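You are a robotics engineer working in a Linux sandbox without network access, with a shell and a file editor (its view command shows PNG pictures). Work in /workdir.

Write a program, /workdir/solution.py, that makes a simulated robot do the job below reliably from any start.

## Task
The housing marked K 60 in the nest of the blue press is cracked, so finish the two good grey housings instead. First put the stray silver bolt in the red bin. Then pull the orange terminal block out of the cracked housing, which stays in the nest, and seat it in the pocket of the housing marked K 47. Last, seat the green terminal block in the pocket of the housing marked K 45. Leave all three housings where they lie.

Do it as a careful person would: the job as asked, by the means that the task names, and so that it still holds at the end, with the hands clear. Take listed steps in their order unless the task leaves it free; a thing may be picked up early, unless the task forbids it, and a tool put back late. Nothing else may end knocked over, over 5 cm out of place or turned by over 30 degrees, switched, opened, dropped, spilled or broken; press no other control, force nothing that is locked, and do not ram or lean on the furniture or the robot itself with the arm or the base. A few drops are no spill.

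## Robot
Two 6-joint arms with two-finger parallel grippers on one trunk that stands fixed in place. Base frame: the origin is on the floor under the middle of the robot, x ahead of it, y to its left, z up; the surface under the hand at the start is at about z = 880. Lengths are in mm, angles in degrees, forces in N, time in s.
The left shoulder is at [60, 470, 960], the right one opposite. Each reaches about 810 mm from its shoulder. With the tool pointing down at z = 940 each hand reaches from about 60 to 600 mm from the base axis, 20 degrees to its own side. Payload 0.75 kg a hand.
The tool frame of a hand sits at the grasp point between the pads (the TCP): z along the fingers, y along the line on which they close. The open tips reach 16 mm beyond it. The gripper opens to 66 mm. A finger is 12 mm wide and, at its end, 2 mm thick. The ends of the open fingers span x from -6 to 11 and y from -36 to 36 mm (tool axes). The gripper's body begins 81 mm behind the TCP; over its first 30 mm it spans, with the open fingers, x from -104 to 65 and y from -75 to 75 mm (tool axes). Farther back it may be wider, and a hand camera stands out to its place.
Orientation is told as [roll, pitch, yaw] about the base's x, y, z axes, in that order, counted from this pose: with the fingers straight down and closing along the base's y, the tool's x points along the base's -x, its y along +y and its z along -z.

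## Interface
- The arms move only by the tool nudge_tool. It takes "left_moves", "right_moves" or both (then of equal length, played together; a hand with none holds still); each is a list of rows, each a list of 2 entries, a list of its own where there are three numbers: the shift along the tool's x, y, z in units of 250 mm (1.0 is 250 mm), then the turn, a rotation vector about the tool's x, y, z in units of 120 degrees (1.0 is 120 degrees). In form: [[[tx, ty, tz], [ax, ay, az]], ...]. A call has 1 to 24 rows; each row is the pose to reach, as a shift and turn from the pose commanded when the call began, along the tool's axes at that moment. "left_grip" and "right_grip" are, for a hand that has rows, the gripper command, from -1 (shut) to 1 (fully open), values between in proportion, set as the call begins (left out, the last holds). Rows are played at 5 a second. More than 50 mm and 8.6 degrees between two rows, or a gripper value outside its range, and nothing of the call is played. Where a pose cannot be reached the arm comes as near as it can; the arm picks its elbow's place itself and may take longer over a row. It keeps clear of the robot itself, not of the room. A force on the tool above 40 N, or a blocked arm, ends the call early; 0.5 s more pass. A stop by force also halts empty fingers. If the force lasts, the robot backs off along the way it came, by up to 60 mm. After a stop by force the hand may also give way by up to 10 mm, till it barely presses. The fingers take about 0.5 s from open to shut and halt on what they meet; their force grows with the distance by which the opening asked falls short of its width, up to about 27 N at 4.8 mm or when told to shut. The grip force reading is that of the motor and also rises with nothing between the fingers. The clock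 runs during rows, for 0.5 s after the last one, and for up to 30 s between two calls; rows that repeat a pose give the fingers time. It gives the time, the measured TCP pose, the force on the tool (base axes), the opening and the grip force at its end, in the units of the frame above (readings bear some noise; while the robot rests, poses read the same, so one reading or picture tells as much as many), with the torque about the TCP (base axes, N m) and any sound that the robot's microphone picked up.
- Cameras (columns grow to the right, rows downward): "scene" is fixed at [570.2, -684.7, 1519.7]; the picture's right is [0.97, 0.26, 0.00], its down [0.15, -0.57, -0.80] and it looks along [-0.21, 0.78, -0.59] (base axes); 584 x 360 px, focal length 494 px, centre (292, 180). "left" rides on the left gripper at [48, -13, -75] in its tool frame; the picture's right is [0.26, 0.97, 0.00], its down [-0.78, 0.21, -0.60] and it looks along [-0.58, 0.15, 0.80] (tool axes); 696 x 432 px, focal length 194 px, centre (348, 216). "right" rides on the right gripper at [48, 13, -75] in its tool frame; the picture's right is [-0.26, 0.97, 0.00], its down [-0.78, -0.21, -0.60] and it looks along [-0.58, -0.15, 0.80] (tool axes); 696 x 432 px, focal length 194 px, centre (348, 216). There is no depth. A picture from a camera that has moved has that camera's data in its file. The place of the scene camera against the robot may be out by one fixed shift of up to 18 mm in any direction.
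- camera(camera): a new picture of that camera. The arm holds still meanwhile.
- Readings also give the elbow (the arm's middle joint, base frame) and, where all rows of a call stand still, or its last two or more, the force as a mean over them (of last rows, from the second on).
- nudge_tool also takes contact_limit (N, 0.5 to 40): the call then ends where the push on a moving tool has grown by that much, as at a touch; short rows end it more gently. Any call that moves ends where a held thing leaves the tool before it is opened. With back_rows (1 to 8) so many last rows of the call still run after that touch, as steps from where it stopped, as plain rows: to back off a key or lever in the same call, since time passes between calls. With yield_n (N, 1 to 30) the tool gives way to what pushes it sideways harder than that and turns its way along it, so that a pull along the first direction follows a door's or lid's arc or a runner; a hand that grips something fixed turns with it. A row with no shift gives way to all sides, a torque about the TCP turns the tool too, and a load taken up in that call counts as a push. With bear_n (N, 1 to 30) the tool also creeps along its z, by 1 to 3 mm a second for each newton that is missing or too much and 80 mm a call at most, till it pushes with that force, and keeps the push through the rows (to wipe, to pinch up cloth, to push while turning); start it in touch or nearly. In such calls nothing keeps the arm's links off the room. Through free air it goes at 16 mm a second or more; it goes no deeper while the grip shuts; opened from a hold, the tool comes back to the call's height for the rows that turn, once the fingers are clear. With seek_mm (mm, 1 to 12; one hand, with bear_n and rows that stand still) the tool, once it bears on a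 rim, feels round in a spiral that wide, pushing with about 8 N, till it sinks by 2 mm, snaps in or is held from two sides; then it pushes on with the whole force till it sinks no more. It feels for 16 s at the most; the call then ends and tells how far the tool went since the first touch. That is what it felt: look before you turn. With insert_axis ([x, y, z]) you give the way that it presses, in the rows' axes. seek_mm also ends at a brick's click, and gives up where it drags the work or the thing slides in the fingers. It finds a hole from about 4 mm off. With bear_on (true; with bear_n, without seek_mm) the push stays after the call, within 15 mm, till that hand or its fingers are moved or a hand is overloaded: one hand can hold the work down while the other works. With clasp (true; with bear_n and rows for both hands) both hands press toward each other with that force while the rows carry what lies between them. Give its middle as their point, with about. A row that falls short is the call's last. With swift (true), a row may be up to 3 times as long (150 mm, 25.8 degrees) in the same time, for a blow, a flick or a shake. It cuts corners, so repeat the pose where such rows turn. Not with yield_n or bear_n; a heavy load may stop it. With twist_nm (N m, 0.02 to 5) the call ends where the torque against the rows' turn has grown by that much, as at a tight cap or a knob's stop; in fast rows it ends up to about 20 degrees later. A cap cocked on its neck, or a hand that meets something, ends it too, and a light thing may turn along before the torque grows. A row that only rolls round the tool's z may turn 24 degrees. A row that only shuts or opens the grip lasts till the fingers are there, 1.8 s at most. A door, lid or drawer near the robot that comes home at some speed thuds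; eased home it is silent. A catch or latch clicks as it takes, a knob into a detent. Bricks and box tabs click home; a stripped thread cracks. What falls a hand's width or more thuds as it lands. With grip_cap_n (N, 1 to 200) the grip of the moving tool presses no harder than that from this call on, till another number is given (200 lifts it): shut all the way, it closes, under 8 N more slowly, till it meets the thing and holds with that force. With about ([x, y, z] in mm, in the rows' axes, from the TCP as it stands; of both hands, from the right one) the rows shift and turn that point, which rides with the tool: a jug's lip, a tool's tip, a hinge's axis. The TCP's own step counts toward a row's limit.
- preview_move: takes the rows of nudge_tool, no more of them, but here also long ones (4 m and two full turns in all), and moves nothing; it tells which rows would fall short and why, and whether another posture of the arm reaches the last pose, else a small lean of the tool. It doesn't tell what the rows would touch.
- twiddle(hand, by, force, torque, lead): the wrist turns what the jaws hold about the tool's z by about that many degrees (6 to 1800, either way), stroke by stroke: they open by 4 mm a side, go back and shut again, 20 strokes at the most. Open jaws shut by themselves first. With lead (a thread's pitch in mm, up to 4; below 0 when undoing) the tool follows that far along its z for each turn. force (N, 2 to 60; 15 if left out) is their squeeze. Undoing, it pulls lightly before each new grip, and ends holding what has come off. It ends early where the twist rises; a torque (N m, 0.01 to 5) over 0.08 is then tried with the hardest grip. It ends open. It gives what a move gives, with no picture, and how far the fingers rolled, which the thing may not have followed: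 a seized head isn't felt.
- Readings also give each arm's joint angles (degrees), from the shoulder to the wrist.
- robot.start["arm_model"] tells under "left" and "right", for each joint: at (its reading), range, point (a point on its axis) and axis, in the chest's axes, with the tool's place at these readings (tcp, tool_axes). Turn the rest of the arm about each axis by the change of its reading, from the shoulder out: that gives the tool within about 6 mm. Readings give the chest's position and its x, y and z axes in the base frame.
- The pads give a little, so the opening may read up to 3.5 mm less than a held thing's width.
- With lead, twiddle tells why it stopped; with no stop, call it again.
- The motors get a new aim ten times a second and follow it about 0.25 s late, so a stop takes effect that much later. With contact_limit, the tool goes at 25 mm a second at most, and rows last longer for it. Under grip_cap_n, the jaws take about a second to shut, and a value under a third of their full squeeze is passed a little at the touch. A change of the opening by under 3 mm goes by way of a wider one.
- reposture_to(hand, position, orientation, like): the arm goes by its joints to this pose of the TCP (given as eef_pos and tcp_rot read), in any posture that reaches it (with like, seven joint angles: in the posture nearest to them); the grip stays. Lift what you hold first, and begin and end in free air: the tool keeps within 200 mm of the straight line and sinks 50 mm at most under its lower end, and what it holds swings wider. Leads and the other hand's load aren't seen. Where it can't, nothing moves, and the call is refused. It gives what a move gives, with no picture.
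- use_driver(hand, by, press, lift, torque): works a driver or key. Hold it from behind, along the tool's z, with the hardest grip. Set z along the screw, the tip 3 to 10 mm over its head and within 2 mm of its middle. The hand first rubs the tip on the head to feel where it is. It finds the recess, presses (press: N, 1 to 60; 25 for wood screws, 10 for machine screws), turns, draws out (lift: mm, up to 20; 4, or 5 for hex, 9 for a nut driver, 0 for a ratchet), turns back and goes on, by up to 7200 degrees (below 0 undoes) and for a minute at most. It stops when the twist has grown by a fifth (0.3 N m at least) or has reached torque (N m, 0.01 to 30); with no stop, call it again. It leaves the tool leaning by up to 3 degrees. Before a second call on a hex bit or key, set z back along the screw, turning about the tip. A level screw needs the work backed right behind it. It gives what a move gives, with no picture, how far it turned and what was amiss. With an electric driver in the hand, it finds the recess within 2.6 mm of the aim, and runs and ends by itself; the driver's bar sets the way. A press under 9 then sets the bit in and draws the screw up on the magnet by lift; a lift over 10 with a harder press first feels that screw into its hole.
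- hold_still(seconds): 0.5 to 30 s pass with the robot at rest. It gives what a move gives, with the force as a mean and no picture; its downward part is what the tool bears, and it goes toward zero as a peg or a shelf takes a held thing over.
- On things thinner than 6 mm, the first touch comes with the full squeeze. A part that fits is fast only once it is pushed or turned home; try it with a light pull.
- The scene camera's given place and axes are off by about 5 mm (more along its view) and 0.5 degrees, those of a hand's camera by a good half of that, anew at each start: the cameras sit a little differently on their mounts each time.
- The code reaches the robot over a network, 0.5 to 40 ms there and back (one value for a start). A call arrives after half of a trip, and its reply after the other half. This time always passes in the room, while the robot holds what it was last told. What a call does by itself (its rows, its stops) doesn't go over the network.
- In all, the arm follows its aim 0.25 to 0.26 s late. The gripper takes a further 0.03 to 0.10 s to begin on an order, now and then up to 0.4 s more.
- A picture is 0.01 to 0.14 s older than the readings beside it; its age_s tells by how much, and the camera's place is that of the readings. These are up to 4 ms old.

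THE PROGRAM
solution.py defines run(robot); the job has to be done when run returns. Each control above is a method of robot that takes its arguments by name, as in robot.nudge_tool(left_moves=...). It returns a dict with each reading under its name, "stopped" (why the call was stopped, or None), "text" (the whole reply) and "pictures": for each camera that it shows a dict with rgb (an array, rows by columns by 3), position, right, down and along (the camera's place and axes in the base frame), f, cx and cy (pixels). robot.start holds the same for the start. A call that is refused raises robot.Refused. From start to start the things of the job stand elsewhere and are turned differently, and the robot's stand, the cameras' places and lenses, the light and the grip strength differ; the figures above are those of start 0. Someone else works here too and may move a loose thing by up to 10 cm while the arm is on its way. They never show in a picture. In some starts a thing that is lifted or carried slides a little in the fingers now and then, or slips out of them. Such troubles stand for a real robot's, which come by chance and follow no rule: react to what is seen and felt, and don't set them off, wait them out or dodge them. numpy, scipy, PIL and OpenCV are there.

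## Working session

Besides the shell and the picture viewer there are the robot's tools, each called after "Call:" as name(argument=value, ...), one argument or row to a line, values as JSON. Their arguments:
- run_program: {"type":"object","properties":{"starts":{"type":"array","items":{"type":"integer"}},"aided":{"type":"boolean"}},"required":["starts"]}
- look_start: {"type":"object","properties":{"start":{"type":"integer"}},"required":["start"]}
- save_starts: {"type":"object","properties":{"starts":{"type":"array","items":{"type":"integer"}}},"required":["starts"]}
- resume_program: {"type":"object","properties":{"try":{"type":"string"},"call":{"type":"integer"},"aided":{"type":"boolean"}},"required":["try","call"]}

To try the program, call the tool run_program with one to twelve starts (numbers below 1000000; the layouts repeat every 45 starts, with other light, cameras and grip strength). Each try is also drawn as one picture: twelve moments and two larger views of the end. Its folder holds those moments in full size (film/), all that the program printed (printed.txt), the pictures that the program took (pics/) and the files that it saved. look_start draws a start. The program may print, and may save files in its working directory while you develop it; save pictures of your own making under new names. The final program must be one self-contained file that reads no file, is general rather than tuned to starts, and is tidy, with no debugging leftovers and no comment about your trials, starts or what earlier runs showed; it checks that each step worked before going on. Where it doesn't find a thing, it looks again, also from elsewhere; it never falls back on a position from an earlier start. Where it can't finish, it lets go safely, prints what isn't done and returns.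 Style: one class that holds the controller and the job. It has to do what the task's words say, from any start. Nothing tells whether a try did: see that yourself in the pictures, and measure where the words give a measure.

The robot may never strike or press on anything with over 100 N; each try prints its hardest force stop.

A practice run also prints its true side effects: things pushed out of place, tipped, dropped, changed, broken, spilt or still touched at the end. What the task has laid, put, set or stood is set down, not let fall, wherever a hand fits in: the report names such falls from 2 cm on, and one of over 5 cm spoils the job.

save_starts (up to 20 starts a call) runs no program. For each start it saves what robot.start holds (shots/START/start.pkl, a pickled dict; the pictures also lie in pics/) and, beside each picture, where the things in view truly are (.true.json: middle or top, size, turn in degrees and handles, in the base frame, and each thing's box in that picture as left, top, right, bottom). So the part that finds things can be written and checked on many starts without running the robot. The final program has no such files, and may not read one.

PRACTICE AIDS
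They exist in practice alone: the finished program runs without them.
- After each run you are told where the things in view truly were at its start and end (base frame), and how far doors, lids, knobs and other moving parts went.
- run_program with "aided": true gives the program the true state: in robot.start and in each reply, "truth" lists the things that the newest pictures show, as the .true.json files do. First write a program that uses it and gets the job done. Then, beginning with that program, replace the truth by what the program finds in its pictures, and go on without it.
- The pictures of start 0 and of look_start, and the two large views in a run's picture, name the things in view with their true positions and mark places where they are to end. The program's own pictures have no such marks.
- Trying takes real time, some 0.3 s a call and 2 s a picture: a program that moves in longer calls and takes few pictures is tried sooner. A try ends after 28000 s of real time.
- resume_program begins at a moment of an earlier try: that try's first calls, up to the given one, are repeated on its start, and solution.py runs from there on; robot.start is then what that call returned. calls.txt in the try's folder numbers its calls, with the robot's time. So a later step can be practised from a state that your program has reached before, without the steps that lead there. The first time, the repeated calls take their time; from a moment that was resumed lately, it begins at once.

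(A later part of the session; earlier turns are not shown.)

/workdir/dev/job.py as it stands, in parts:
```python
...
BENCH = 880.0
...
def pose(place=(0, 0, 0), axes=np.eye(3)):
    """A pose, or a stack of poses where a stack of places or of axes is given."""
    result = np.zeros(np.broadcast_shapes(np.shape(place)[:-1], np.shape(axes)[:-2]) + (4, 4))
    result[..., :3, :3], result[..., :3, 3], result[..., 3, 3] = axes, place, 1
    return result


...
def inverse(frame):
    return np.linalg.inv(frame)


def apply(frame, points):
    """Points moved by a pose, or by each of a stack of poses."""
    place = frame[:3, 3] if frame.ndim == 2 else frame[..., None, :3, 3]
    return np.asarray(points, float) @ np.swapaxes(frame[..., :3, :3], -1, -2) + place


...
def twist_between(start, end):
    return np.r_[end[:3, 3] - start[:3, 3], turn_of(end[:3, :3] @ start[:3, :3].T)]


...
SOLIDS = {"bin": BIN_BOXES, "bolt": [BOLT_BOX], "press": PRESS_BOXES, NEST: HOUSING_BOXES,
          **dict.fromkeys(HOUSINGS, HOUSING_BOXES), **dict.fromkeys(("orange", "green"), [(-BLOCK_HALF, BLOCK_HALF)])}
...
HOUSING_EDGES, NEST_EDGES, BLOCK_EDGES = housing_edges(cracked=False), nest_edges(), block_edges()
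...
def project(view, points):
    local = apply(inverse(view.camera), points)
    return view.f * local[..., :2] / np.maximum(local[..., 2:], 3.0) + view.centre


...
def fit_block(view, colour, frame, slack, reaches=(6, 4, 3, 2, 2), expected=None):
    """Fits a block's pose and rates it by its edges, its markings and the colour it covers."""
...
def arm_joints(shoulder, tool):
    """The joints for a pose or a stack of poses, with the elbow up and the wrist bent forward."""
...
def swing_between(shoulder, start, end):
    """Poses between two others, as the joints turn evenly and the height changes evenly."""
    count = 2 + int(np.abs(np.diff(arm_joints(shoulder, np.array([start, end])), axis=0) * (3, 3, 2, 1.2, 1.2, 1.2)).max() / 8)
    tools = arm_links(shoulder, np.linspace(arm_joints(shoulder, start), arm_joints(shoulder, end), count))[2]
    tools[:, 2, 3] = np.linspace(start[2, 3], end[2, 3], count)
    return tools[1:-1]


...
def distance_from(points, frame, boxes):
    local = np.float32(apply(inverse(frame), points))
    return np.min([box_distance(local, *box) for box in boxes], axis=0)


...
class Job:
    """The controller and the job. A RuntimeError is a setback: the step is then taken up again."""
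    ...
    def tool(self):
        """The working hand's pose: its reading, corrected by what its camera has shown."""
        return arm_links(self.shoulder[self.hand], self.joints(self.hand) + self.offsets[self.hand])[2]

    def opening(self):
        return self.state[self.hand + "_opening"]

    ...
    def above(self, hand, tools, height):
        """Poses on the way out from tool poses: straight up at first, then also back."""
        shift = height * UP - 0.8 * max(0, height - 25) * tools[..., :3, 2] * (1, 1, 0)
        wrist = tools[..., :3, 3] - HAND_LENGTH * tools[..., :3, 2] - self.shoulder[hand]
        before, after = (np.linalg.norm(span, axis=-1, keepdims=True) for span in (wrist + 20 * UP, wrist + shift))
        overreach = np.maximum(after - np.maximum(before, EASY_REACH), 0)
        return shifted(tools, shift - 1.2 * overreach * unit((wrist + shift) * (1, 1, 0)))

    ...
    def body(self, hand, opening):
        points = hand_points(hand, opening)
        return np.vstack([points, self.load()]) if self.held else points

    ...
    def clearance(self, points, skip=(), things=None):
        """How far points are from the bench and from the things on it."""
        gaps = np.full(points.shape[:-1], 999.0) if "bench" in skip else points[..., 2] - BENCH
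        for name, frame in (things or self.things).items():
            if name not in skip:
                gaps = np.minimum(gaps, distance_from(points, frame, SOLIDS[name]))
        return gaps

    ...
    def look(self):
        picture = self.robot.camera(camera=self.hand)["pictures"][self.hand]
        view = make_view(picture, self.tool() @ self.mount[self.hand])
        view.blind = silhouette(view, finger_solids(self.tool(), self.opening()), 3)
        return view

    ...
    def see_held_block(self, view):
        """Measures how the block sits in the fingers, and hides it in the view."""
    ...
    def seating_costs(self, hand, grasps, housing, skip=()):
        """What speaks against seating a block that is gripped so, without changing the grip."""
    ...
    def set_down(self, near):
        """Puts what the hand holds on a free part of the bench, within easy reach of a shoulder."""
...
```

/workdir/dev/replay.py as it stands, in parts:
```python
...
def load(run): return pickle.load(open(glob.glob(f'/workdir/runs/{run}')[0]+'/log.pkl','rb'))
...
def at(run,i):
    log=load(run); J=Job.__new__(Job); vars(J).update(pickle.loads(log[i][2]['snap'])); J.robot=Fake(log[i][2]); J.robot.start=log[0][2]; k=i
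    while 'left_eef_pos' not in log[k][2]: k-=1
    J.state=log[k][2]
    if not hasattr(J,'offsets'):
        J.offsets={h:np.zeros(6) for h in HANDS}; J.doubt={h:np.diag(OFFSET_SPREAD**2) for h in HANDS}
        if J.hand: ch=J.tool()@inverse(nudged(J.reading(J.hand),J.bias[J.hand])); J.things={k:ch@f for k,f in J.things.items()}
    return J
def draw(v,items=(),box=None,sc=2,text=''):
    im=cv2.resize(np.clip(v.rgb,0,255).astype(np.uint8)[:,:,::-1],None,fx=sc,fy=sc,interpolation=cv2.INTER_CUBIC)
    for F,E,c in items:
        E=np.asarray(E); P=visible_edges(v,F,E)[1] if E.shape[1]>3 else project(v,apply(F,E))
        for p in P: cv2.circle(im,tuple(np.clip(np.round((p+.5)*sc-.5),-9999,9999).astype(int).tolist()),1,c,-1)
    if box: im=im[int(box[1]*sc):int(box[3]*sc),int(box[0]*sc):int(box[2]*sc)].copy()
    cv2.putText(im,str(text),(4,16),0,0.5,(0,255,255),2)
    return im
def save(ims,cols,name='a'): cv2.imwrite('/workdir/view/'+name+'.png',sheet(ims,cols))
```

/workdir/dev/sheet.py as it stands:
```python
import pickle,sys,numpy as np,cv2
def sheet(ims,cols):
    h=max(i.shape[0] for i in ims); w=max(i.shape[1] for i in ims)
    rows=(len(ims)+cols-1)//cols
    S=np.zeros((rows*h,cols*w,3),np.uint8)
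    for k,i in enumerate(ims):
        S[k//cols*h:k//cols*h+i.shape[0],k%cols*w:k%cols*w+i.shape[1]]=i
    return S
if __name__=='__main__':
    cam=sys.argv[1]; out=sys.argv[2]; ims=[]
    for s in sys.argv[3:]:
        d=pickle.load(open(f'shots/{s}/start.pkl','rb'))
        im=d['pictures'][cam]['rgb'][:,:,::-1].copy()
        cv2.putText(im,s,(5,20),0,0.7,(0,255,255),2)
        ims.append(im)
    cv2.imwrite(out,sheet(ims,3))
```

Call:
run_program(
  starts=[0,26,6,2,5,7],
  aided=true,
)

```text
start 0: the program ran to its end; ended at 380 s after 255 calls; force stops 0; side effects: none; picture: runs/022_start0/film.png
truly, at the start (base frame, mm): bolt middle [411.0, -170.0, 888.0], turned -155.0 degrees; red reject bin middle [468.0, -52.0, 920.0], turned -94.0 degrees; terminal block middle [658.0, -28.0, 931.0], turned -90.0 degrees; K 47 pocket top [418.0, -209.0, 888.0], turned -90.0 degrees; terminal block middle [621.0, 72.0, 893.0], turned -59.0 degrees; K 45 pocket top [276.0, 158.0, 888.0], turned -3.0 degrees; switch housing middle [299.0, 169.0, 892.0], turned -3.0 degrees; switch housing middle [430.0, -231.0, 892.0], turned -90.0 degrees; press lever middle [679.0, -32.0, 1196.0], turned to -0.0 degrees (shut 0.0, open 70.0); press ram middle [684.0, -77.0, 1074.0], slid to -0.0 (shut -1.0, open 52.0)
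truly, at the end (base frame, mm): bolt middle [482.0, -36.0, 889.0], turned -124.0 degrees; red reject bin middle [466.0, -52.0, 920.0], turned -94.0 degrees; terminal block middle [422.0, -208.0, 901.0], turned -90.0 degrees; K 47 pocket top [421.0, -209.0, 888.0], turned -90.0 degrees; terminal block middle [280.0, 159.0, 901.0], turned -4.0 degrees; K 45 pocket top [279.0, 160.0, 888.0], turned -4.0 degrees; test fixture clamp middle [638.0, -513.0, 1064.0], turned to 0.0 degrees (shut 90.0, open 0.0); switch housing middle [433.0, -231.0, 892.0], turned -90.0 degrees; switch housing middle [302.0, 171.0, 892.0], turned -4.0 degrees; test fixture tilting table middle [693.0, -487.0, 1010.0], turned to 0.0 degrees (shut 0.0, open 65.0)
truly, parts that move: press lever turns from 0 (shut) to 70 (open) degrees: -0 at the start, -0 to -0 on the way, -0 at the end; press ram slides from -1 (shut) to 52 (open) mm: -0 at the start, -0 to -0 on the way, -0 at the end; test fixture tilting table turns from 0 (shut) to 65 (open) degrees: 0 at the start, 0 to 0 on the way, 0 at the end; marking die slides from 0 (shut) to 11 (open) mm: -0 at the start, -0 to -0 on the way, -0 at the end; test fixture clamp spindle slides from 0 (shut) to 8 (open) mm: 0 at the start, 0 to 0 on the way, 0 at the end; test fixture clamp turns from 90 (shut) to 0 (open) degrees: 0 at the start, 0 to 0 on the way, 0 at the end
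Setback: bolt: slipped out of the fingers
The job is done.

start 26: the program ran to its end; ended at 261 s after 204 calls; force stops 0; side effects: none; picture: runs/022_start26/film.png
truly, at the start (base frame, mm): bolt middle [425.0, -264.0, 901.0], turned -105.0 degrees; red reject bin middle [408.0, -141.0, 920.0], turned -82.0 degrees; terminal block middle [658.0, -128.0, 931.0], turned -90.0 degrees; K 47 pocket top [418.0, -309.0, 888.0], turned -90.0 degrees; terminal block middle [463.0, 164.0, 893.0], turned -179.0 degrees; K 45 pocket top [302.0, 110.0, 888.0], turned -45.0 degrees; switch housing middle [326.0, 103.0, 892.0], turned -45.0 degrees; switch housing middle [430.0, -331.0, 892.0], turned -90.0 degrees; press lever middle [679.0, -132.0, 1196.0], turned to -0.0 degrees (shut 0.0, open 70.0); press ram middle [684.0, -177.0, 1074.0], slid to -0.0 (shut -1.0, open 52.0); cracked housing middle [670.0, -150.0, 922.0], turned -90.0 degrees
truly, at the end (base frame, mm): bolt middle [414.0, -157.0, 892.0], turned -114.0 degrees; red reject bin middle [414.0, -142.0, 920.0], turned -83.0 degrees; terminal block middle [423.0, -307.0, 901.0], turned -91.0 degrees; K 47 pocket top [422.0, -308.0, 888.0], turned -91.0 degrees; terminal block middle [302.0, 109.0, 901.0], turned -44.0 degrees; K 45 pocket top [302.0, 110.0, 888.0], turned -44.0 degrees; switch housing middle [434.0, -330.0, 892.0], turned -91.0 degrees; test fixture clamp middle [638.0, -613.0, 1064.0], turned to 0.0 degrees (shut 90.0, open 0.0); test fixture tilting table middle [693.0, -587.0, 1010.0], turned to 0.0 degrees (shut 0.0, open 65.0); switch housing middle [326.0, 103.0, 892.0], turned -44.0 degrees
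truly, parts that move: press lever turns from 0 (shut) to 70 (open) degrees: -0 at the start, -0 to -0 on the way, -0 at the end; press ram slides from -1 (shut) to 52 (open) mm: -0 at the start, -0 to -0 on the way, -0 at the end; test fixture tilting table turns from 0 (shut) to 65 (open) degrees: 0 at the start, 0 to 0 on the way, 0 at the end; test fixture clamp turns from 90 (shut) to 0 (open) degrees: 0 at the start, 0 to 0 on the way, 0 at the end; marking die slides from 0 (shut) to 11 (open) mm: -0 at the start, -0 to -0 on the way, -0 at the end
The job is done.

start 6: the program ran to its end; ended at 267 s after 195 calls; force stops 0; side effects: none; picture: runs/022_start6/film.png
truly, at the start (base frame, mm): bolt middle [402.0, -167.0, 889.0], turned -155.0 degrees; red reject bin middle [397.0, -45.0, 920.0], turned 81.0 degrees; terminal block middle [658.0, -28.0, 931.0], turned -90.0 degrees; K 47 pocket top [418.0, -209.0, 888.0], turned -90.0 degrees; terminal block middle [635.0, 207.0, 893.0], turned -159.0 degrees; K 45 pocket top [519.0, 144.0, 888.0], turned 85.0 degrees; switch housing middle [430.0, -231.0, 892.0], turned -90.0 degrees; switch housing middle [509.0, 167.0, 892.0], turned 85.0 degrees; press lever middle [679.0, -32.0, 1196.0], turned to -0.0 degrees (shut 0.0, open 70.0); press ram middle [684.0, -77.0, 1074.0], slid to -0.0 (shut -1.0, open 52.0)
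truly, at the end (base frame, mm): bolt middle [406.0, -37.0, 893.0], turned 52.0 degrees; red reject bin middle [398.0, -45.0, 920.0], turned 81.0 degrees; terminal block middle [422.0, -208.0, 901.0], turned -90.0 degrees; K 47 pocket top [422.0, -207.0, 888.0], turned -90.0 degrees; terminal block middle [518.0, 141.0, 901.0], turned 85.0 degrees; K 45 pocket top [518.0, 142.0, 888.0], turned 85.0 degrees; test fixture clamp middle [638.0, -513.0, 1064.0], turned to 0.0 degrees (shut 90.0, open 0.0); switch housing middle [434.0, -230.0, 892.0], turned -90.0 degrees; test fixture tilting table middle [693.0, -487.0, 1010.0], turned to 0.0 degrees (shut 0.0, open 65.0); switch housing middle [507.0, 165.0, 892.0], turned 85.0 degrees
truly, parts that move: press lever turns from 0 (shut) to 70 (open) degrees: -0 at the start, -0 to -0 on the way, -0 at the end; press ram slides from -1 (shut) to 52 (open) mm: -0 at the start, -0 to -0 on the way, -0 at the end; test fixture tilting table turns from 0 (shut) to 65 (open) degrees: 0 at the start, 0 to 0 on the way, 0 at the end; marking die slides from 0 (shut) to 11 (open) mm: -0 at the start, -0 to -0 on the way, -0 at the end; test fixture clamp spindle slides from 0 (shut) to 8 (open) mm: 0 at the start, 0 to 0 on the way, 0 at the end; test fixture clamp turns from 90 (shut) to 0 (open) degrees: 0 at the start, 0 to 0 on the way, 0 at the end
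The job is done.

start 2: the program ran to its end; ended at 339 s after 259 calls; force stops 0; side effects: none; picture: runs/022_start2/film.png
truly, at the start (base frame, mm): bolt middle [424.0, -160.0, 899.0], turned -118.0 degrees; red reject bin middle [430.0, -11.0, 920.0], turned -84.0 degrees; terminal block middle [658.0, -28.0, 931.0], turned -90.0 degrees; K 47 pocket top [418.0, -209.0, 888.0], turned -90.0 degrees; terminal block middle [652.0, 161.0, 893.0], turned -23.0 degrees; K 45 pocket top [453.0, 299.0, 888.0], turned -169.0 degrees; switch housing middle [430.0, -231.0, 892.0], turned -90.0 degrees; switch housing middle [434.0, 283.0, 892.0], turned -169.0 degrees; press lever middle [679.0, -32.0, 1196.0], turned to -0.0 degrees (shut 0.0, open 70.0); press ram middle [684.0, -77.0, 1074.0], slid to -0.0 (shut -1.0, open 52.0)
truly, at the end (base frame, mm): bolt middle [428.0, -15.0, 890.0], turned 62.0 degrees; red reject bin middle [434.0, -10.0, 920.0], turned -85.0 degrees; terminal block middle [418.0, -209.0, 901.0], turned -90.0 degrees; K 47 pocket top [418.0, -210.0, 888.0], turned -90.0 degrees; terminal block middle [453.0, 296.0, 901.0], turned -169.0 degrees; K 45 pocket top [454.0, 297.0, 888.0], turned -169.0 degrees; switch housing middle [435.0, 281.0, 892.0], turned -169.0 degrees; test fixture clamp middle [638.0, -513.0, 1064.0], turned to 0.0 degrees (shut 90.0, open 0.0); switch housing middle [430.0, -232.0, 892.0], turned -90.0 degrees; test fixture tilting table middle [693.0, -487.0, 1010.0], turned to 0.0 degrees (shut 0.0, open 65.0)
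truly, parts that move: press lever turns from 0 (shut) to 70 (open) degrees: -0 at the start, -0 to -0 on the way, -0 at the end; press ram slides from -1 (shut) to 52 (open) mm: -0 at the start, -0 to -0 on the way, -0 at the end; test fixture tilting table turns from 0 (shut) to 65 (open) degrees: 0 at the start, 0 to 0 on the way, 0 at the end; marking die slides from 0 (shut) to 11 (open) mm: -0 at the start, -0 to -0 on the way, -0 at the end; test fixture clamp spindle slides from 0 (shut) to 8 (open) mm: 0 at the start, 0 to 0 on the way, 0 at the end; test fixture clamp turns from 90 (shut) to 0 (open) degrees: 0 at the start, 0 to 0 on the way, 0 at the end
Setback: bolt: slipped out of the fingers
Setback: stopped in row 1 (right hand): the held thing left the tool; the commanded pose is now the measured one
The job is done.

start 5: the program ran to its end; ended at 280 s after 176 calls; force stops 0; side effects: none; picture: runs/022_start5/film.png
truly, at the start (base frame, mm): bolt middle [424.0, -260.0, 899.0], turned -118.0 degrees; red reject bin middle [288.0, -84.0, 920.0], turned 90.0 degrees; terminal block middle [658.0, -128.0, 931.0], turned -90.0 degrees; K 47 pocket top [418.0, -309.0, 888.0], turned -90.0 degrees; terminal block middle [532.0, 0.0, 893.0], turned -26.0 degrees; K 45 pocket top [348.0, 114.0, 888.0], turned -174.0 degrees; switch housing middle [430.0, -331.0, 892.0], turned -90.0 degrees; press lever middle [679.0, -132.0, 1196.0], turned to -0.0 degrees (shut 0.0, open 70.0); press ram middle [684.0, -177.0, 1074.0], slid to -0.0 (shut -1.0, open 52.0)
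truly, at the end (base frame, mm): bolt middle [286.0, -90.0, 892.0], turned -119.0 degrees; red reject bin middle [288.0, -84.0, 920.0], turned 90.0 degrees; terminal block middle [421.0, -307.0, 901.0], turned -90.0 degrees; K 47 pocket top [420.0, -307.0, 888.0], turned -90.0 degrees; terminal block middle [346.0, 118.0, 901.0], turned -173.0 degrees; K 45 pocket top [346.0, 119.0, 888.0], turned -173.0 degrees; switch housing middle [432.0, -329.0, 892.0], turned -90.0 degrees; test fixture clamp middle [638.0, -613.0, 1064.0], turned to 0.0 degrees (shut 90.0, open 0.0); test fixture tilting table middle [693.0, -587.0, 1010.0], turned to 0.0 degrees (shut 0.0, open 65.0); switch housing middle [326.0, 104.0, 892.0], turned -173.0 degrees
truly, parts that move: press lever turns from 0 (shut) to 70 (open) degrees: -0 at the start, -0 to -0 on the way, -0 at the end; press ram slides from -1 (shut) to 52 (open) mm: -0 at the start, -0 to -0 on the way, -0 at the end; test fixture clamp turns from 90 (shut) to 0 (open) degrees: 0 at the start, 0 to 0 on the way, 0 at the end; test fixture tilting table turns from 0 (shut) to 65 (open) degrees: 0 at the start, 0 to 0 on the way, 0 at the end; marking die slides from 0 (shut) to 11 (open) mm: -0 at the start, -0 to -0 on the way, -0 at the end; test fixture clamp spindle slides from 0 (shut) to 8 (open) mm: 0 at the start, 0 to 0 on the way, 0 at the end
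Setback: green: not where it was
Setback: green: not where it was
Setback: green: not where it was
Setback: green: not where it was
Setback: green: not where it was
The job is done.

start 7: the program ran to its end; ended at 97 s after 62 calls; force stops 0; side effects: block is still touched; picture: runs/022_start7/film.png
truly, at the start (base frame, mm): bolt middle [424.0, -210.0, 899.0], turned -118.0 degrees; red reject bin middle [382.0, -51.0, 920.0], turned 17.0 degrees; terminal block middle [658.0, -78.0, 931.0], turned -90.0 degrees; K 47 pocket top [418.0, -259.0, 888.0], turned -90.0 degrees; terminal block middle [532.0, 263.0, 893.0], turned -34.0 degrees; K 45 pocket top [423.0, 143.0, 888.0], turned 45.0 degrees; switch housing middle [430.0, -281.0, 892.0], turned -90.0 degrees; switch housing middle [430.0, 167.0, 892.0], turned 45.0 degrees; press ram middle [684.0, -127.0, 1074.0], slid to -0.0 (shut -1.0, open 52.0); press lever middle [679.0, -82.0, 1196.0], turned to -0.0 degrees (shut 0.0, open 70.0); cracked housing middle [670.0, -100.0, 922.0], turned -90.0 degrees
truly, at the end (base frame, mm): bolt middle [382.0, -63.0, 892.0], turned -97.0 degrees; red reject bin middle [382.0, -51.0, 920.0], turned 17.0 degrees; terminal block middle [660.0, -77.0, 970.0], turned -87.0 degrees; K 47 pocket top [418.0, -259.0, 888.0], turned -90.0 degrees; terminal block middle [532.0, 263.0, 893.0], turned -34.0 degrees; K 45 pocket top [423.0, 143.0, 888.0], turned 45.0 degrees; marking die middle [684.0, -127.0, 987.0], slid to -0.0 (shut 0.0, open 11.0); cracked housing middle [671.0, -99.0, 922.0], turned -90.0 degrees; press ram middle [684.0, -127.0, 1074.0], slid to -0.0 (shut -1.0, open 52.0); press lever middle [679.0, -82.0,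 1196.0], turned to -0.0 degrees (shut 0.0, open 70.0); batch card middle [720.0, 140.0, 880.0], turned -86.0 degrees; cap screw middle [901.0, -95.0, 889.0], turned -90.0 degrees; cap screw middle [921.0, -101.0, 889.0], turned -91.0 degrees; rubber stamp middle [910.0, 40.0, 919.0], turned -90.0 degrees; yellow screw tray middle [930.0, -90.0, 890.0], turned -90.0 degrees; cap screw middle [938.0, -92.0, 889.0], turned -95.0 degrees
truly, parts that move: press ram slides from -1 (shut) to 52 (open) mm: -0 at the start, -0 to -0 on the way, -0 at the end; press lever turns from 0 (shut) to 70 (open) degrees: -0 at the start, -0 to -0 on the way, -0 at the end; test fixture tilting table turns from 0 (shut) to 65 (open) degrees: 0 at the start, 0 to 0 on the way, 0 at the end; marking die slides from 0 (shut) to 11 (open) mm: -0 at the start, -0 to -0 on the way, -0 at the end; test fixture clamp spindle slides from 0 (shut) to 8 (open) mm: 0 at the start, 0 to 0 on the way, 0 at the end
Setback: no free way
Setback: no free way
Setback: no free way
Setback: no free way
Setback: no free way
Setback: no free way
Setback: no free way
Setback: no free way
Setback: no free way
Setback: no free way
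Setback: no free way
Setback: no free way
Setback: no free way
Setback: no free way
Setback: no free way
Setback: no free way
Setback: no free way
Setback: no free way
Setback: no free way
Setback: no free way
Setback: no free way
Setback: no free way
Setback: no free way
Setback: no free way
Setback: no free way
Setback: no free way
Not done: seating the orange block in K 47; seating the green block in K 45; clearing the hands
```

```bash
cd /workdir; dev/tr 022_start7 40 70 | head -50; cat dev/replay.py
```

```text
 41 TRUE bolt [382 -63 892 -97 60]
 41 > pull_orange t=72
 43 travel <571 -98 1008.4 y-150 t135> err [-1.6 -0.4 -4.1] q [ 38 40 59 -10 37 13]
 45 see_nest True <656 -76 930.0 y-89 t0> [0.74 220 81]
 45 > pick orange (orange,K 60) t=80
 45 ranked_grasps ('orange', 'K 60') {hand=right pose=<1 -11 20.1 y-86 t125> opening=52.33 cost=6.30}
 45 ranked_grasps ('orange', 'K 60', 'bin') {hand=right pose=<1 -11 20.1 y-86 t125> opening=52.33 cost=6.30}
 46 travel <608 -80 1030.9 y-175 t125> err [ 0.4 -0.1 -1.4] q [ 44 51 40 -44 50 54]
 47 see_nest True <656 -76 930.3 y-90 t0> [0.80 241 82]
 47 ranked_grasps ('orange', 'K 60') {hand=right pose=<1 -11 20.1 y-86 t125> opening=52.33 cost=6.34}
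 47 ranked_grasps ('orange', 'K 60', 'bin') {hand=right pose=<1 -11 20.1 y-86 t125> opening=52.33 cost=6.34}
 49 move <629 -77 1001.4 y-176 t125> 15 err [-0.1 -0.4 -1.1] q [ 43 57 34 -44 50 53]
 50 see_nest True <657 -75 930.1 y-91 t0> [0.33 98 7]
 51 move <644 -77 976.1 y-176 t125> 15 err [ 0.5 -0.1 -1.4] q [ 42 62 31 -43 49 53]
 52 see_nest True <657 -75 930.0 y-91 t0> [0.61 185 44]
 53 move <645 -76 961.1 y-177 t125> 15 err [0.6 1. 0.8] q [ 43 63 31 -45 48 55]
 54 see_nest True <657 -75 929.9 y-91 t0> [0.56 158 25]
 55 move <645 -75 950.9 y-177 t125> 5 err [-0.6 0.6 -0.8] q [ 42 63 34 -46 46 57]
 56 see_nest True <657 -75 929.9 y-91 t0> [0.72 118 18]
 57 move <646 -76 950.9 y-177 t125> 5 err [-1. 0.8 -0.4] q [ 42 63 34 -46 46 57]
 58 see_nest True <657 -75 929.9 y-91 t0> [0.72 121 19]
 60 move <646 -75 971.1 y-177 t125> 4 err [-0.5 -0.1 -3. ] q [ 42 62 31 -44 48 54]
 61 see_held_block False [ 11.9 -1.1 21.8 98.1 -91.4 -51.2] [0.57 47 6]
 62 > seat orange K 47 t=97
 62 > set_down [ 60.1 -469.9 960.1] t=97
 62 XX travel no free way
 62 > seat orange K 47 t=97
 62 > set_down [ 60.1 -469.9 960.1] t=97
 62 XX travel no free way
 62 > seat orange K 47 t=97
 62 > set_down [ 60.1 -469.9 960.1] t=97
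 62 XX travel no free way
 62 > seat orange K 47 t=97
 62 > set_down [ 60.1 -469.9 960.1] t=97
 62 XX travel no free way
 62 > seat orange K 47 t=97
 62 > set_down [ 60.1 -469.9 960.1] t=97
 62 XX travel no free way
 62 > seat orange K 47 t=97
 62 > set_down [ 60.1 -469.9 960.1] t=97
 62 XX travel no free way
 62 > seat orange K 47 t=97
 62 > set_down [ 60.1 -469.9 960.1] t=97
 62 XX travel no free way
 62 > seat orange K 47 t=97
 62 > set_down [ 60.1 -469.9 960.1] t=97
 62 XX travel no free way
 62 > seat orange K 47 t=97
 62 > set_down [ 60.1 -469.9 960.1] t=97
 62 XX travel no free way
"""J=at('014_start8',call) restores the Job as it was at a camera call; J.look() gives that view."""
from job import *
import job,pickle,functools,glob
from sheet import sheet
np.set_printoptions(suppress=True,linewidth=220,precision=2)
@functools.lru_cache(3)
def load(run): return pickle.load(open(glob.glob(f'/workdir/runs/{run}')[0]+'/log.pkl','rb'))
class Fake:
    class Refused(Exception): pass
    def __init__(s,o): s.o=o
    def camera(s,camera):
        return {'pictures':{k:{**p,'rgb':cv2.imdecode(p['rgb'],1)} for k,p in s.o['pictures'].items()}}
def cams(run,a=0,b=99999): return [i for i,e in enumerate(load(run)) if e[0]=='camera' and a<=i<=b and e[1]['camera']!='scene']
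def at(run,i):
    log=load(run); J=Job.__new__(Job); vars(J).update(pickle.loads(log[i][2]['snap'])); J.robot=Fake(log[i][2]); J.robot.start=log[0][2]; k=i
    while 'left_eef_pos' not in log[k][2]: k-=1
    J.state=log[k][2]
    if not hasattr(J,'offsets'):
        J.offsets={h:np.zeros(6) for h in HANDS}; J.doubt={h:np.diag(OFFSET_SPREAD**2) for h in HANDS}
        if J.hand: ch=J.tool()@inverse(nudged(J.reading(J.hand),J.bias[J.hand])); J.things={k:ch@f for k,f in J.things.items()}
    return J
def draw(v,items=(),box=None,sc=2,text=''):
    im=cv2.resize(np.clip(v.rgb,0,255).astype(np.uint8)[:,:,::-1],None,fx=sc,fy=sc,interpolation=cv2.INTER_CUBIC)
    for F,E,c in items:
        E=np.asarray(E); P=visible_edges(v,F,E)[1] if E.shape[1]>3 else project(v,apply(F,E))
        for p in P: cv2.circle(im,tuple(np.clip(np.round((p+.5)*sc-.5),-9999,9999).astype(int).tolist()),1,c,-1)
    if box: im=im[int(box[1]*sc):int(box[3]*sc),int(box[0]*sc):int(box[2]*sc)].copy()
    cv2.putText(im,str(text),(4,16),0,0.5,(0,255,255),2)
    return im
def save(ims,cols,name='a'): cv2.imwrite('/workdir/view/'+name+'.png',sheet(ims,cols))
```

```bash
cd /workdir; dev/sm 022_start5; dev/tr 022_start5 95 140 | head -90
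```

```text
 1 TRUE bolt [ 424 -260 899 -118 64]
 1 TRUE terminal block [532 0 893 -26 0]
 4 TRUE switch housing [ 327 100 892 -174 0]
 16 > pick bolt (bolt) t=35
 42 TRUE bolt [ 286 -90 892 -119 60]
 42 > pull_orange t=71
 45 > pick orange (orange,K 60) t=76
 60 > insert K 47 t=93
 86 TRUE terminal block [ 421 -307 901 -90 0]
 90 > pick green (green) t=127
 95 XX pick green: not where it was
 98 > pick green (green) t=153
104 XX pick green: not where it was
109 > pick green (green) t=173
112 XX pick green: not where it was
116 > pick green (green) t=189
122 XX pick green: not where it was
127 > pick green (green) t=209
130 XX pick green: not where it was
133 > pick green (green) t=224
148 > insert K 45 t=242
172 TRUE terminal block [ 346 118 901 -173 0]
172 TRUE switch housing [ 326 104 892 -173 0]
176 cpu 28 
 95 find_block -> {pose=<538 9 894.4 y-23 t87> share=0.76 count=50 marks=0.00 cover=0.92 score=1.67 sure=True}
 95 see_block False <538 9 894.4 y-23 t87> [0.60 36 0]
 95 XX pick green: not where it was
 95 > seat green K 45 t=145
 95 > find_loose_block green t=145
 97 travel <512 34 1010.4 y135 t150> err [ 0.4 0.8 -3.1] q [-44 49 38 -4 64 1]
 98 find_block -> {pose=<540 7 889.7 y-23 t0> share=0.76 count=81 marks=14.23 cover=0.92 score=1.92 sure=True}
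 98 see_block True <540 8 890.8 y-24 t0> [0.68 73 10]
 98 > pick green (green) t=153
 98 ranked_grasps ('green',) {hand=left pose=<-11 0 18.8 y-0 t150> opening=40.60 cost=1.87}
 98 ranked_grasps ('green', 'bin') {hand=left pose=<-11 0 18.8 y-0 t150> opening=40.60 cost=1.87}
100 travel <510 21 989.5 y-24 t150> err [-1.1 -1.1 -3.4] q [-49 53 34 10 66 152]
101 see_block True <539 9 892.6 y-25 t2> [0.63 67 1]
101 ranked_grasps ('green',) {hand=left pose=<-11 0 18.8 y-0 t150> opening=40.60 cost=1.55}
101 ranked_grasps ('green', 'bin') {hand=left pose=<-11 0 18.8 y-0 t150> opening=40.60 cost=1.55}
103 move <521 18 961.6 y-24 t152> 15 err [-0.2 0.1 1.7] q [-47 57 31 7 66 153]
104 find_block -> {pose=<536 9 889.9 y157 t96> share=0.71 count=47 marks=0.00 cover=0.92 score=1.64 sure=True}
104 see_block False <536 9 889.9 y157 t96> [0.62 37 0]
104 XX pick green: not where it was
105 > seat green K 45 t=165
105 > find_loose_block green t=165
107 travel <510 36 1010.4 y135 t150> err [ 1.1 0.5 -1.1] q [-44 48 39 -4 63 0]
109 find_block -> {pose=<541 8 891.5 y-25 t1> share=0.75 count=80 marks=19.92 cover=0.90 score=1.98 sure=True}
109 see_block True <541 8 891.7 y-25 t1> [0.56 35 0]
109 > pick green (green) t=173
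109 ranked_grasps ('green',) {hand=left pose=<-11 0 18.8 y-0 t150> opening=40.60 cost=1.79}
109 ranked_grasps ('green', 'bin') {hand=left pose=<-11 0 18.8 y-0 t150> opening=40.60 cost=1.79}
111 travel <510 22 990.3 y-25 t149> err [ 0.2 0.3 -0.6] q [-49 52 35 11 64 152]
112 find_block -> {pose=<541 8 888.8 y-27 t89> share=0.70 count=46 marks=0.00 cover=0.92 score=1.62 sure=True}
112 see_block False <541 8 888.8 y-27 t89> [0.67 40 0]
112 XX pick green: not where it was
113 > seat green K 45 t=183
113 > find_loose_block green t=183
115 travel <514 35 1010.4 y135 t150> err [0.2 0.3 1.2] q [-43 49 36 -4 64 1]
116 find_block -> {pose=<540 8 891.8 y-25 t1> share=0.79 count=85 marks=20.67 cover=0.90 score=2.04 sure=True}
116 see_block True <540 8 892.1 y-24 t1> [0.60 38 0]
116 > pick green (green) t=189
116 ranked_grasps ('green',) {hand=left pose=<-11 0 18.8 y-0 t150> opening=40.60 cost=1.81}
116 ranked_grasps ('green', 'bin') {hand=left pose=<-11 0 18.8 y-0 t150> opening=40.60 cost=1.81}
118 travel <510 22 990.7 y-24 t149> err [-0.7 -1.4 0. ] q [-49 53 34 10 65 152]
119 see_block True <538 9 893.9 y-25 t2> [0.64 68 2]
119 ranked_grasps ('green',) {hand=left pose=<-11 0 18.8 y-0 t150> opening=40.60 cost=1.37}
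119 ranked_grasps ('green', 'bin') {hand=left pose=<-11 0 18.8 y-0 t150> opening=40.60 cost=1.37}
121 move <521 18 962.8 y-24 t151> 15 err [0.9 0.9 2.4] q [-47 56 33 8 64 153]
122 find_block -> {pose=<536 11 892.9 y158 t92> share=0.72 count=43 marks=0.00 cover=0.92 score=1.64 sure=True}
122 see_block False <536 11 892.9 y158 t92> [0.70 42 0]
122 XX pick green: not where it was
123 > seat green K 45 t=201
123 > find_loose_block green t=201
125 travel <511 36 1010.4 y135 t150> err [ 1.3 0. -0.5] q [-44 48 38 -4 63 0]
127 find_block -> {pose=<541 8 891.7 y-26 t1> share=0.78 count=83 marks=15.11 cover=0.92 score=1.95 sure=True}
127 see_block True <541 8 891.9 y-26 t1> [0.66 57 12]
127 > pick green (green) t=209
127 ranked_grasps ('green',) {hand=left pose=<-11 0 18.8 y-0 t150> opening=40.60 cost=1.77}
127 ranked_grasps ('green', 'bin') {hand=left pose=<-11 0 18.8 y-0 t150> opening=40.60 cost=1.77}
129 travel <511 23 990.5 y-26 t149> err [-0.3 -1.3 0.2] q [-48 52 35 9 64 152]
130 find_block -> {pose=<541 8 893.6 y-28 t88> share=0.75 count=45 marks=0.00 cover=0.91 score=1.66 sure=True}
130 see_block False <541 8 893.6 y-28 t88> [0.73 44 0]
130 XX pick green: not where it was
130 > seat green K 45 t=216
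130 > find_loose_block green t=216
132 travel <516 34 1010.4 y135 t150> err [-0.3 0.8 -0.2] q [-43 50 35 -4 65 0]
133 find_block -> {pose=<540 8 891.9 y-25 t1> share=0.82 count=88 marks=21.53 cover=0.92 score=2.10 sure=True}
133 see_block True <540 8 892.1 y-25 t1> [0.66 41 0]
133 > pick green (green) t=224
133 ranked_grasps ('green',) {hand=left pose=<-11 0 18.8 y-0 t150> opening=40.60 cost=1.80}
133 ranked_grasps ('green', 'bin') {hand=left pose=<-11 0 18.8 y-0 t150> opening=40.60 cost=1.80}
135 travel <510 22 990.8 y-25 t149> err [-0.1 0. 0.7] q [-49 52 35 10 65 152]
136 see_block True <538 10 894.0 y-25 t1> [0.59 63 0]
136 ranked_grasps ('green',) {hand=left pose=<-11 0 18.8 y-0 t150> opening=40.60 cost=1.31}
136 ranked_grasps ('green', 'bin') {hand=left pose=<-11 0 18.8 y-0 t150> opening=40.60 cost=1.31}
138 move <520 19 962.9 y-25 t151> 15 err [0.4 0.1 2.4] q [-47 56 33 8 63 153]
139 see_block True <538 10 895.5 y-25 t1> [0.58 49 1]
140 move <528 16 939.5 y-25 t151> 15 err [0.9 0.4 1.6] q [-47 59 32 7 62 153]
```

```bash
cd /workdir/dev; cat t18.py; python t18.py 022_start5:98 022_start5:101 022_start5:104 022_start5:112 022_start7:61 022_start7:58
```

```text
from replay import *
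import sys
ims=[]
for a in sys.argv[1:]:
    run,i=a.split(':'); J=at(run,int(i)); v=J.look(); it=[(J.things[h],HOUSING_EDGES,(0,255,255)) for h in HOUSINGS if level_gap(J.things[h],J.tool())<150]+[(J.things[NEST],np.vstack([NEST_EDGES,SEATED_EDGES]),(0,255,0))]
    if J.held: it.append((J.tool()@J.held.pose,BLOCK_EDGES,(255,0,255)))
    ims.append(draw(v,it,(140,20,560,420),1,a))
save(ims,3)
```

View /workdir/view/a.png

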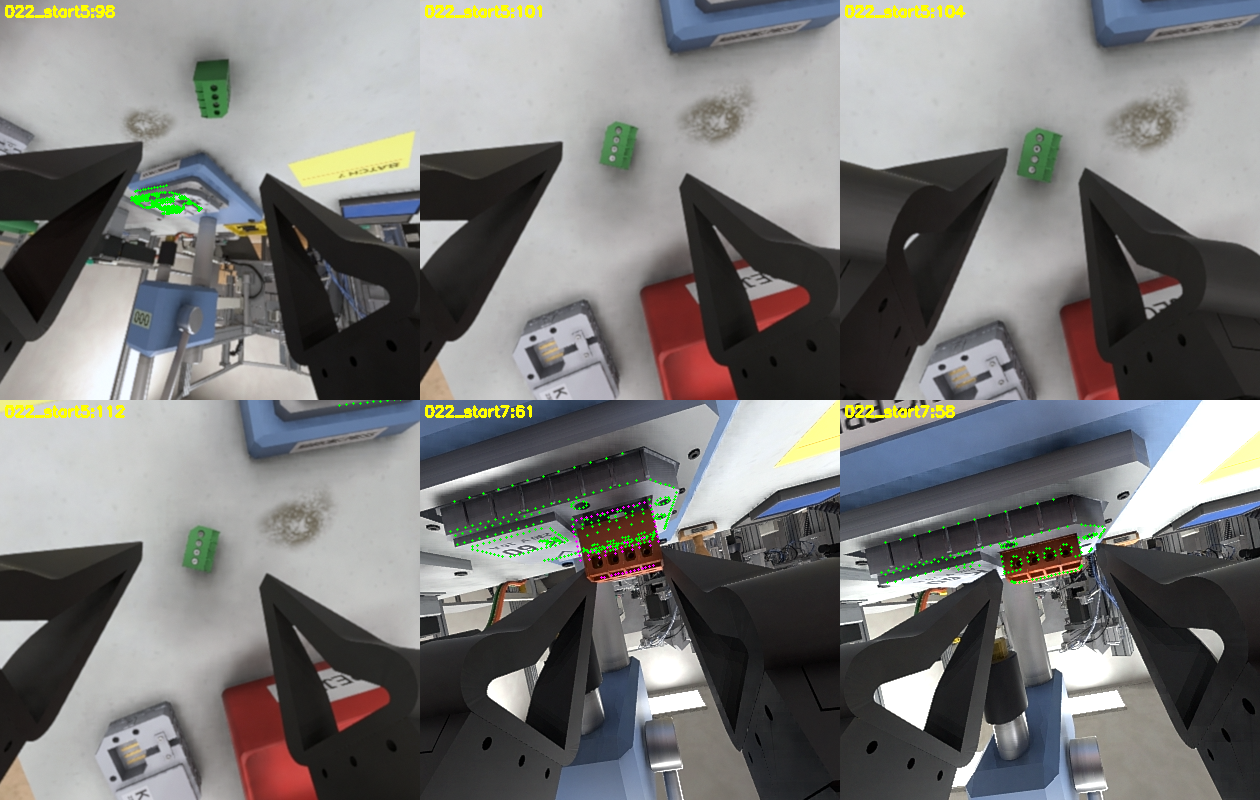

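```bash
cd /workdir/dev; cat > t26.py <<'E'
from replay import *
J=at('022_start7',61); log=load('022_start7'); 
v=J.look()
f=fit_block(v,'orange',J.tool()@J.held.pose,(3,3,3,4,4,4)); print(f.share,f.cover,f.marks)
print(J.see_held_block(v))
J.state=log[62][2]
print(J.seating_costs(J.hand, inverse(J.held.pose)[None],'K 47'))
print({k:f[:3,3] for k,f in J.things.items()})
def travel(self,goal):
        hand, shoulder, start = self.hand, self.shoulder[self.hand], self.tool()
        print(goal,arm_joints(shoulder,goal),arm_joints(shoulder,start))
        points = self.body(hand, self.opening())
        for cruise in BENCH + np.arange(35 if self.held else 105, 230, 20):
            lifts = [max(0, cruise - apply(end, points)[:, 2].min()) for end in (start, goal)]
            up, down = ([self.above(hand, end, h) for h in np.linspace(0, lift, 1 + int(np.ceil(lift / 20)))]
                        for end, lift in zip((start, goal), lifts))
            across = swing_between(shoulder, up[-1], down[-1])
            way = np.array([*up, *across, *down[::-1]])
            gaps = self.clearance(apply(way, points)).min(axis=1)
            i=gaps.argmin(); 
            print(cruise,len(up),len(across),gaps.round().astype(int),min(self.things,key=lambda n:distance_from(apply(way[i],points),self.things[n],SOLIDS[n]).min()))
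        raise SystemExit
Job.travel=travel
J.set_down(J.shoulder['right'])
E
python t26.py
```

```text
0.6461538461538462 0.9131213613972234 10.041905975341798
False
[inf]
{'press': array([657.25, -75.03, 929.94]), 'K 60': array([657.25, -75.03, 929.94]), 'bin': array([381.25, -50.15, 880.  ]), 'green': array([535.89, 259.81, 894.1 ]), 'K 45': array([431.26, 147.06, 900.21]), 'K 47': array([ 420.51, -258.18,  900.23])}
[[  -0.15    0.97    0.21  514.51]
 [   0.55    0.26   -0.79 -379.51]
 [  -0.82    0.     -0.57  955.26]
 [   0.      0.      0.      1.  ]] [ 31.08  42.09  70.92 -51.92  89.12 117.81] [ 42.33  62.64  26.5  -41.22  50.9   53.95]
915.0 1 11 [17  4  7 10 16 33 38 21  9 21 36 33 40] press
935.0 1 10 [17  3  6 13 27 43 24 13 16 34 33 40 40] press
955.0 1 10 [17  3  4 17 29 45 28 17 18 36 38 41 40 40] press
975.0 2 10 [17 17  4  5 15 34 45 36 26 21 40 49 46 42 40 40] press
995.0 3 9 [17 17  8  3 16 28 41 54 40 28 42 58 55 46 42 40 40] press
1015.0 4 8 [17 17  8 16 16 24 33 57 53 42 44 62 72 56 47 42 40 40] press
1035.0 5 8 [17 17  8 16 25 27 31 39 60 62 52 51 69 84 73 57 47 42 40 40] press
1055.0 6 7 [17 17  8 16 25 38 39 44 54 64 66 57 72 92 85 73 57 47 42 40 40] press
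1075.0 7 7 [17 17  8 16 25 38 51 51 54 62 70 78 68 77 98 92 85 73 57 47 42 40 40] press
1095.0 8 7 [ 17  17   8  16  25  38  51  60  62  68  76  84  89  83  94 115  98  93  85  74  57  47  42  40  40] press
```

```bash
cd /workdir/dev; cat > t27.py <<'E'
from replay import *
ims=[]
for i in (95,101,104,112,122,130):
    J=at('022_start5',i); v=J.look(); near=J.things['green']
    f=fit_block(v,'green',near,(4,4,4,1.5,1.5,3)); print(i,f.share,f.cover,f.marks,twist_between(near,f.pose))
    c=project(v,f.pose[:3,3]); ims.append(draw(v,[(near,BLOCK_EDGES,(0,0,255)),(f.pose,BLOCK_EDGES,(255,0,255))],(c[0]-40,c[1]-40,c[0]+40,c[1]+40),5,i))
save(ims,3)
E
python t27.py
```

```text
95 0.27102803738317754 0.40120481927710844 -7.410798645019531 [-1.32  5.7   1.27  0.74  0.76  2.79]
101 0.6261682242990654 0.8941504178272981 1.768839263916016 [-2.25  0.93  1.31 -0.89  2.73 -0.02]
104 0.4823529411764706 0.8916230366492146 -1.7236200332641598 [-1.03  0.95  4.3   0.39 -0.13 -0.43]
112 0.48598130841121495 0.9111111111111111 0.151687049865723 [-2.28  0.97  0.94 -0.37  2.03  0.02]
122 0.5294117647058824 0.9010928961748634 -3.6548324584960934 [-0.95  1.16  2.15  0.36  0.42 -1.3 ]
130 0.5233644859813084 0.8923865300146413 -0.7602602005004879 [-2.77  1.15  2.35 -0.63  2.63  0.59]
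```

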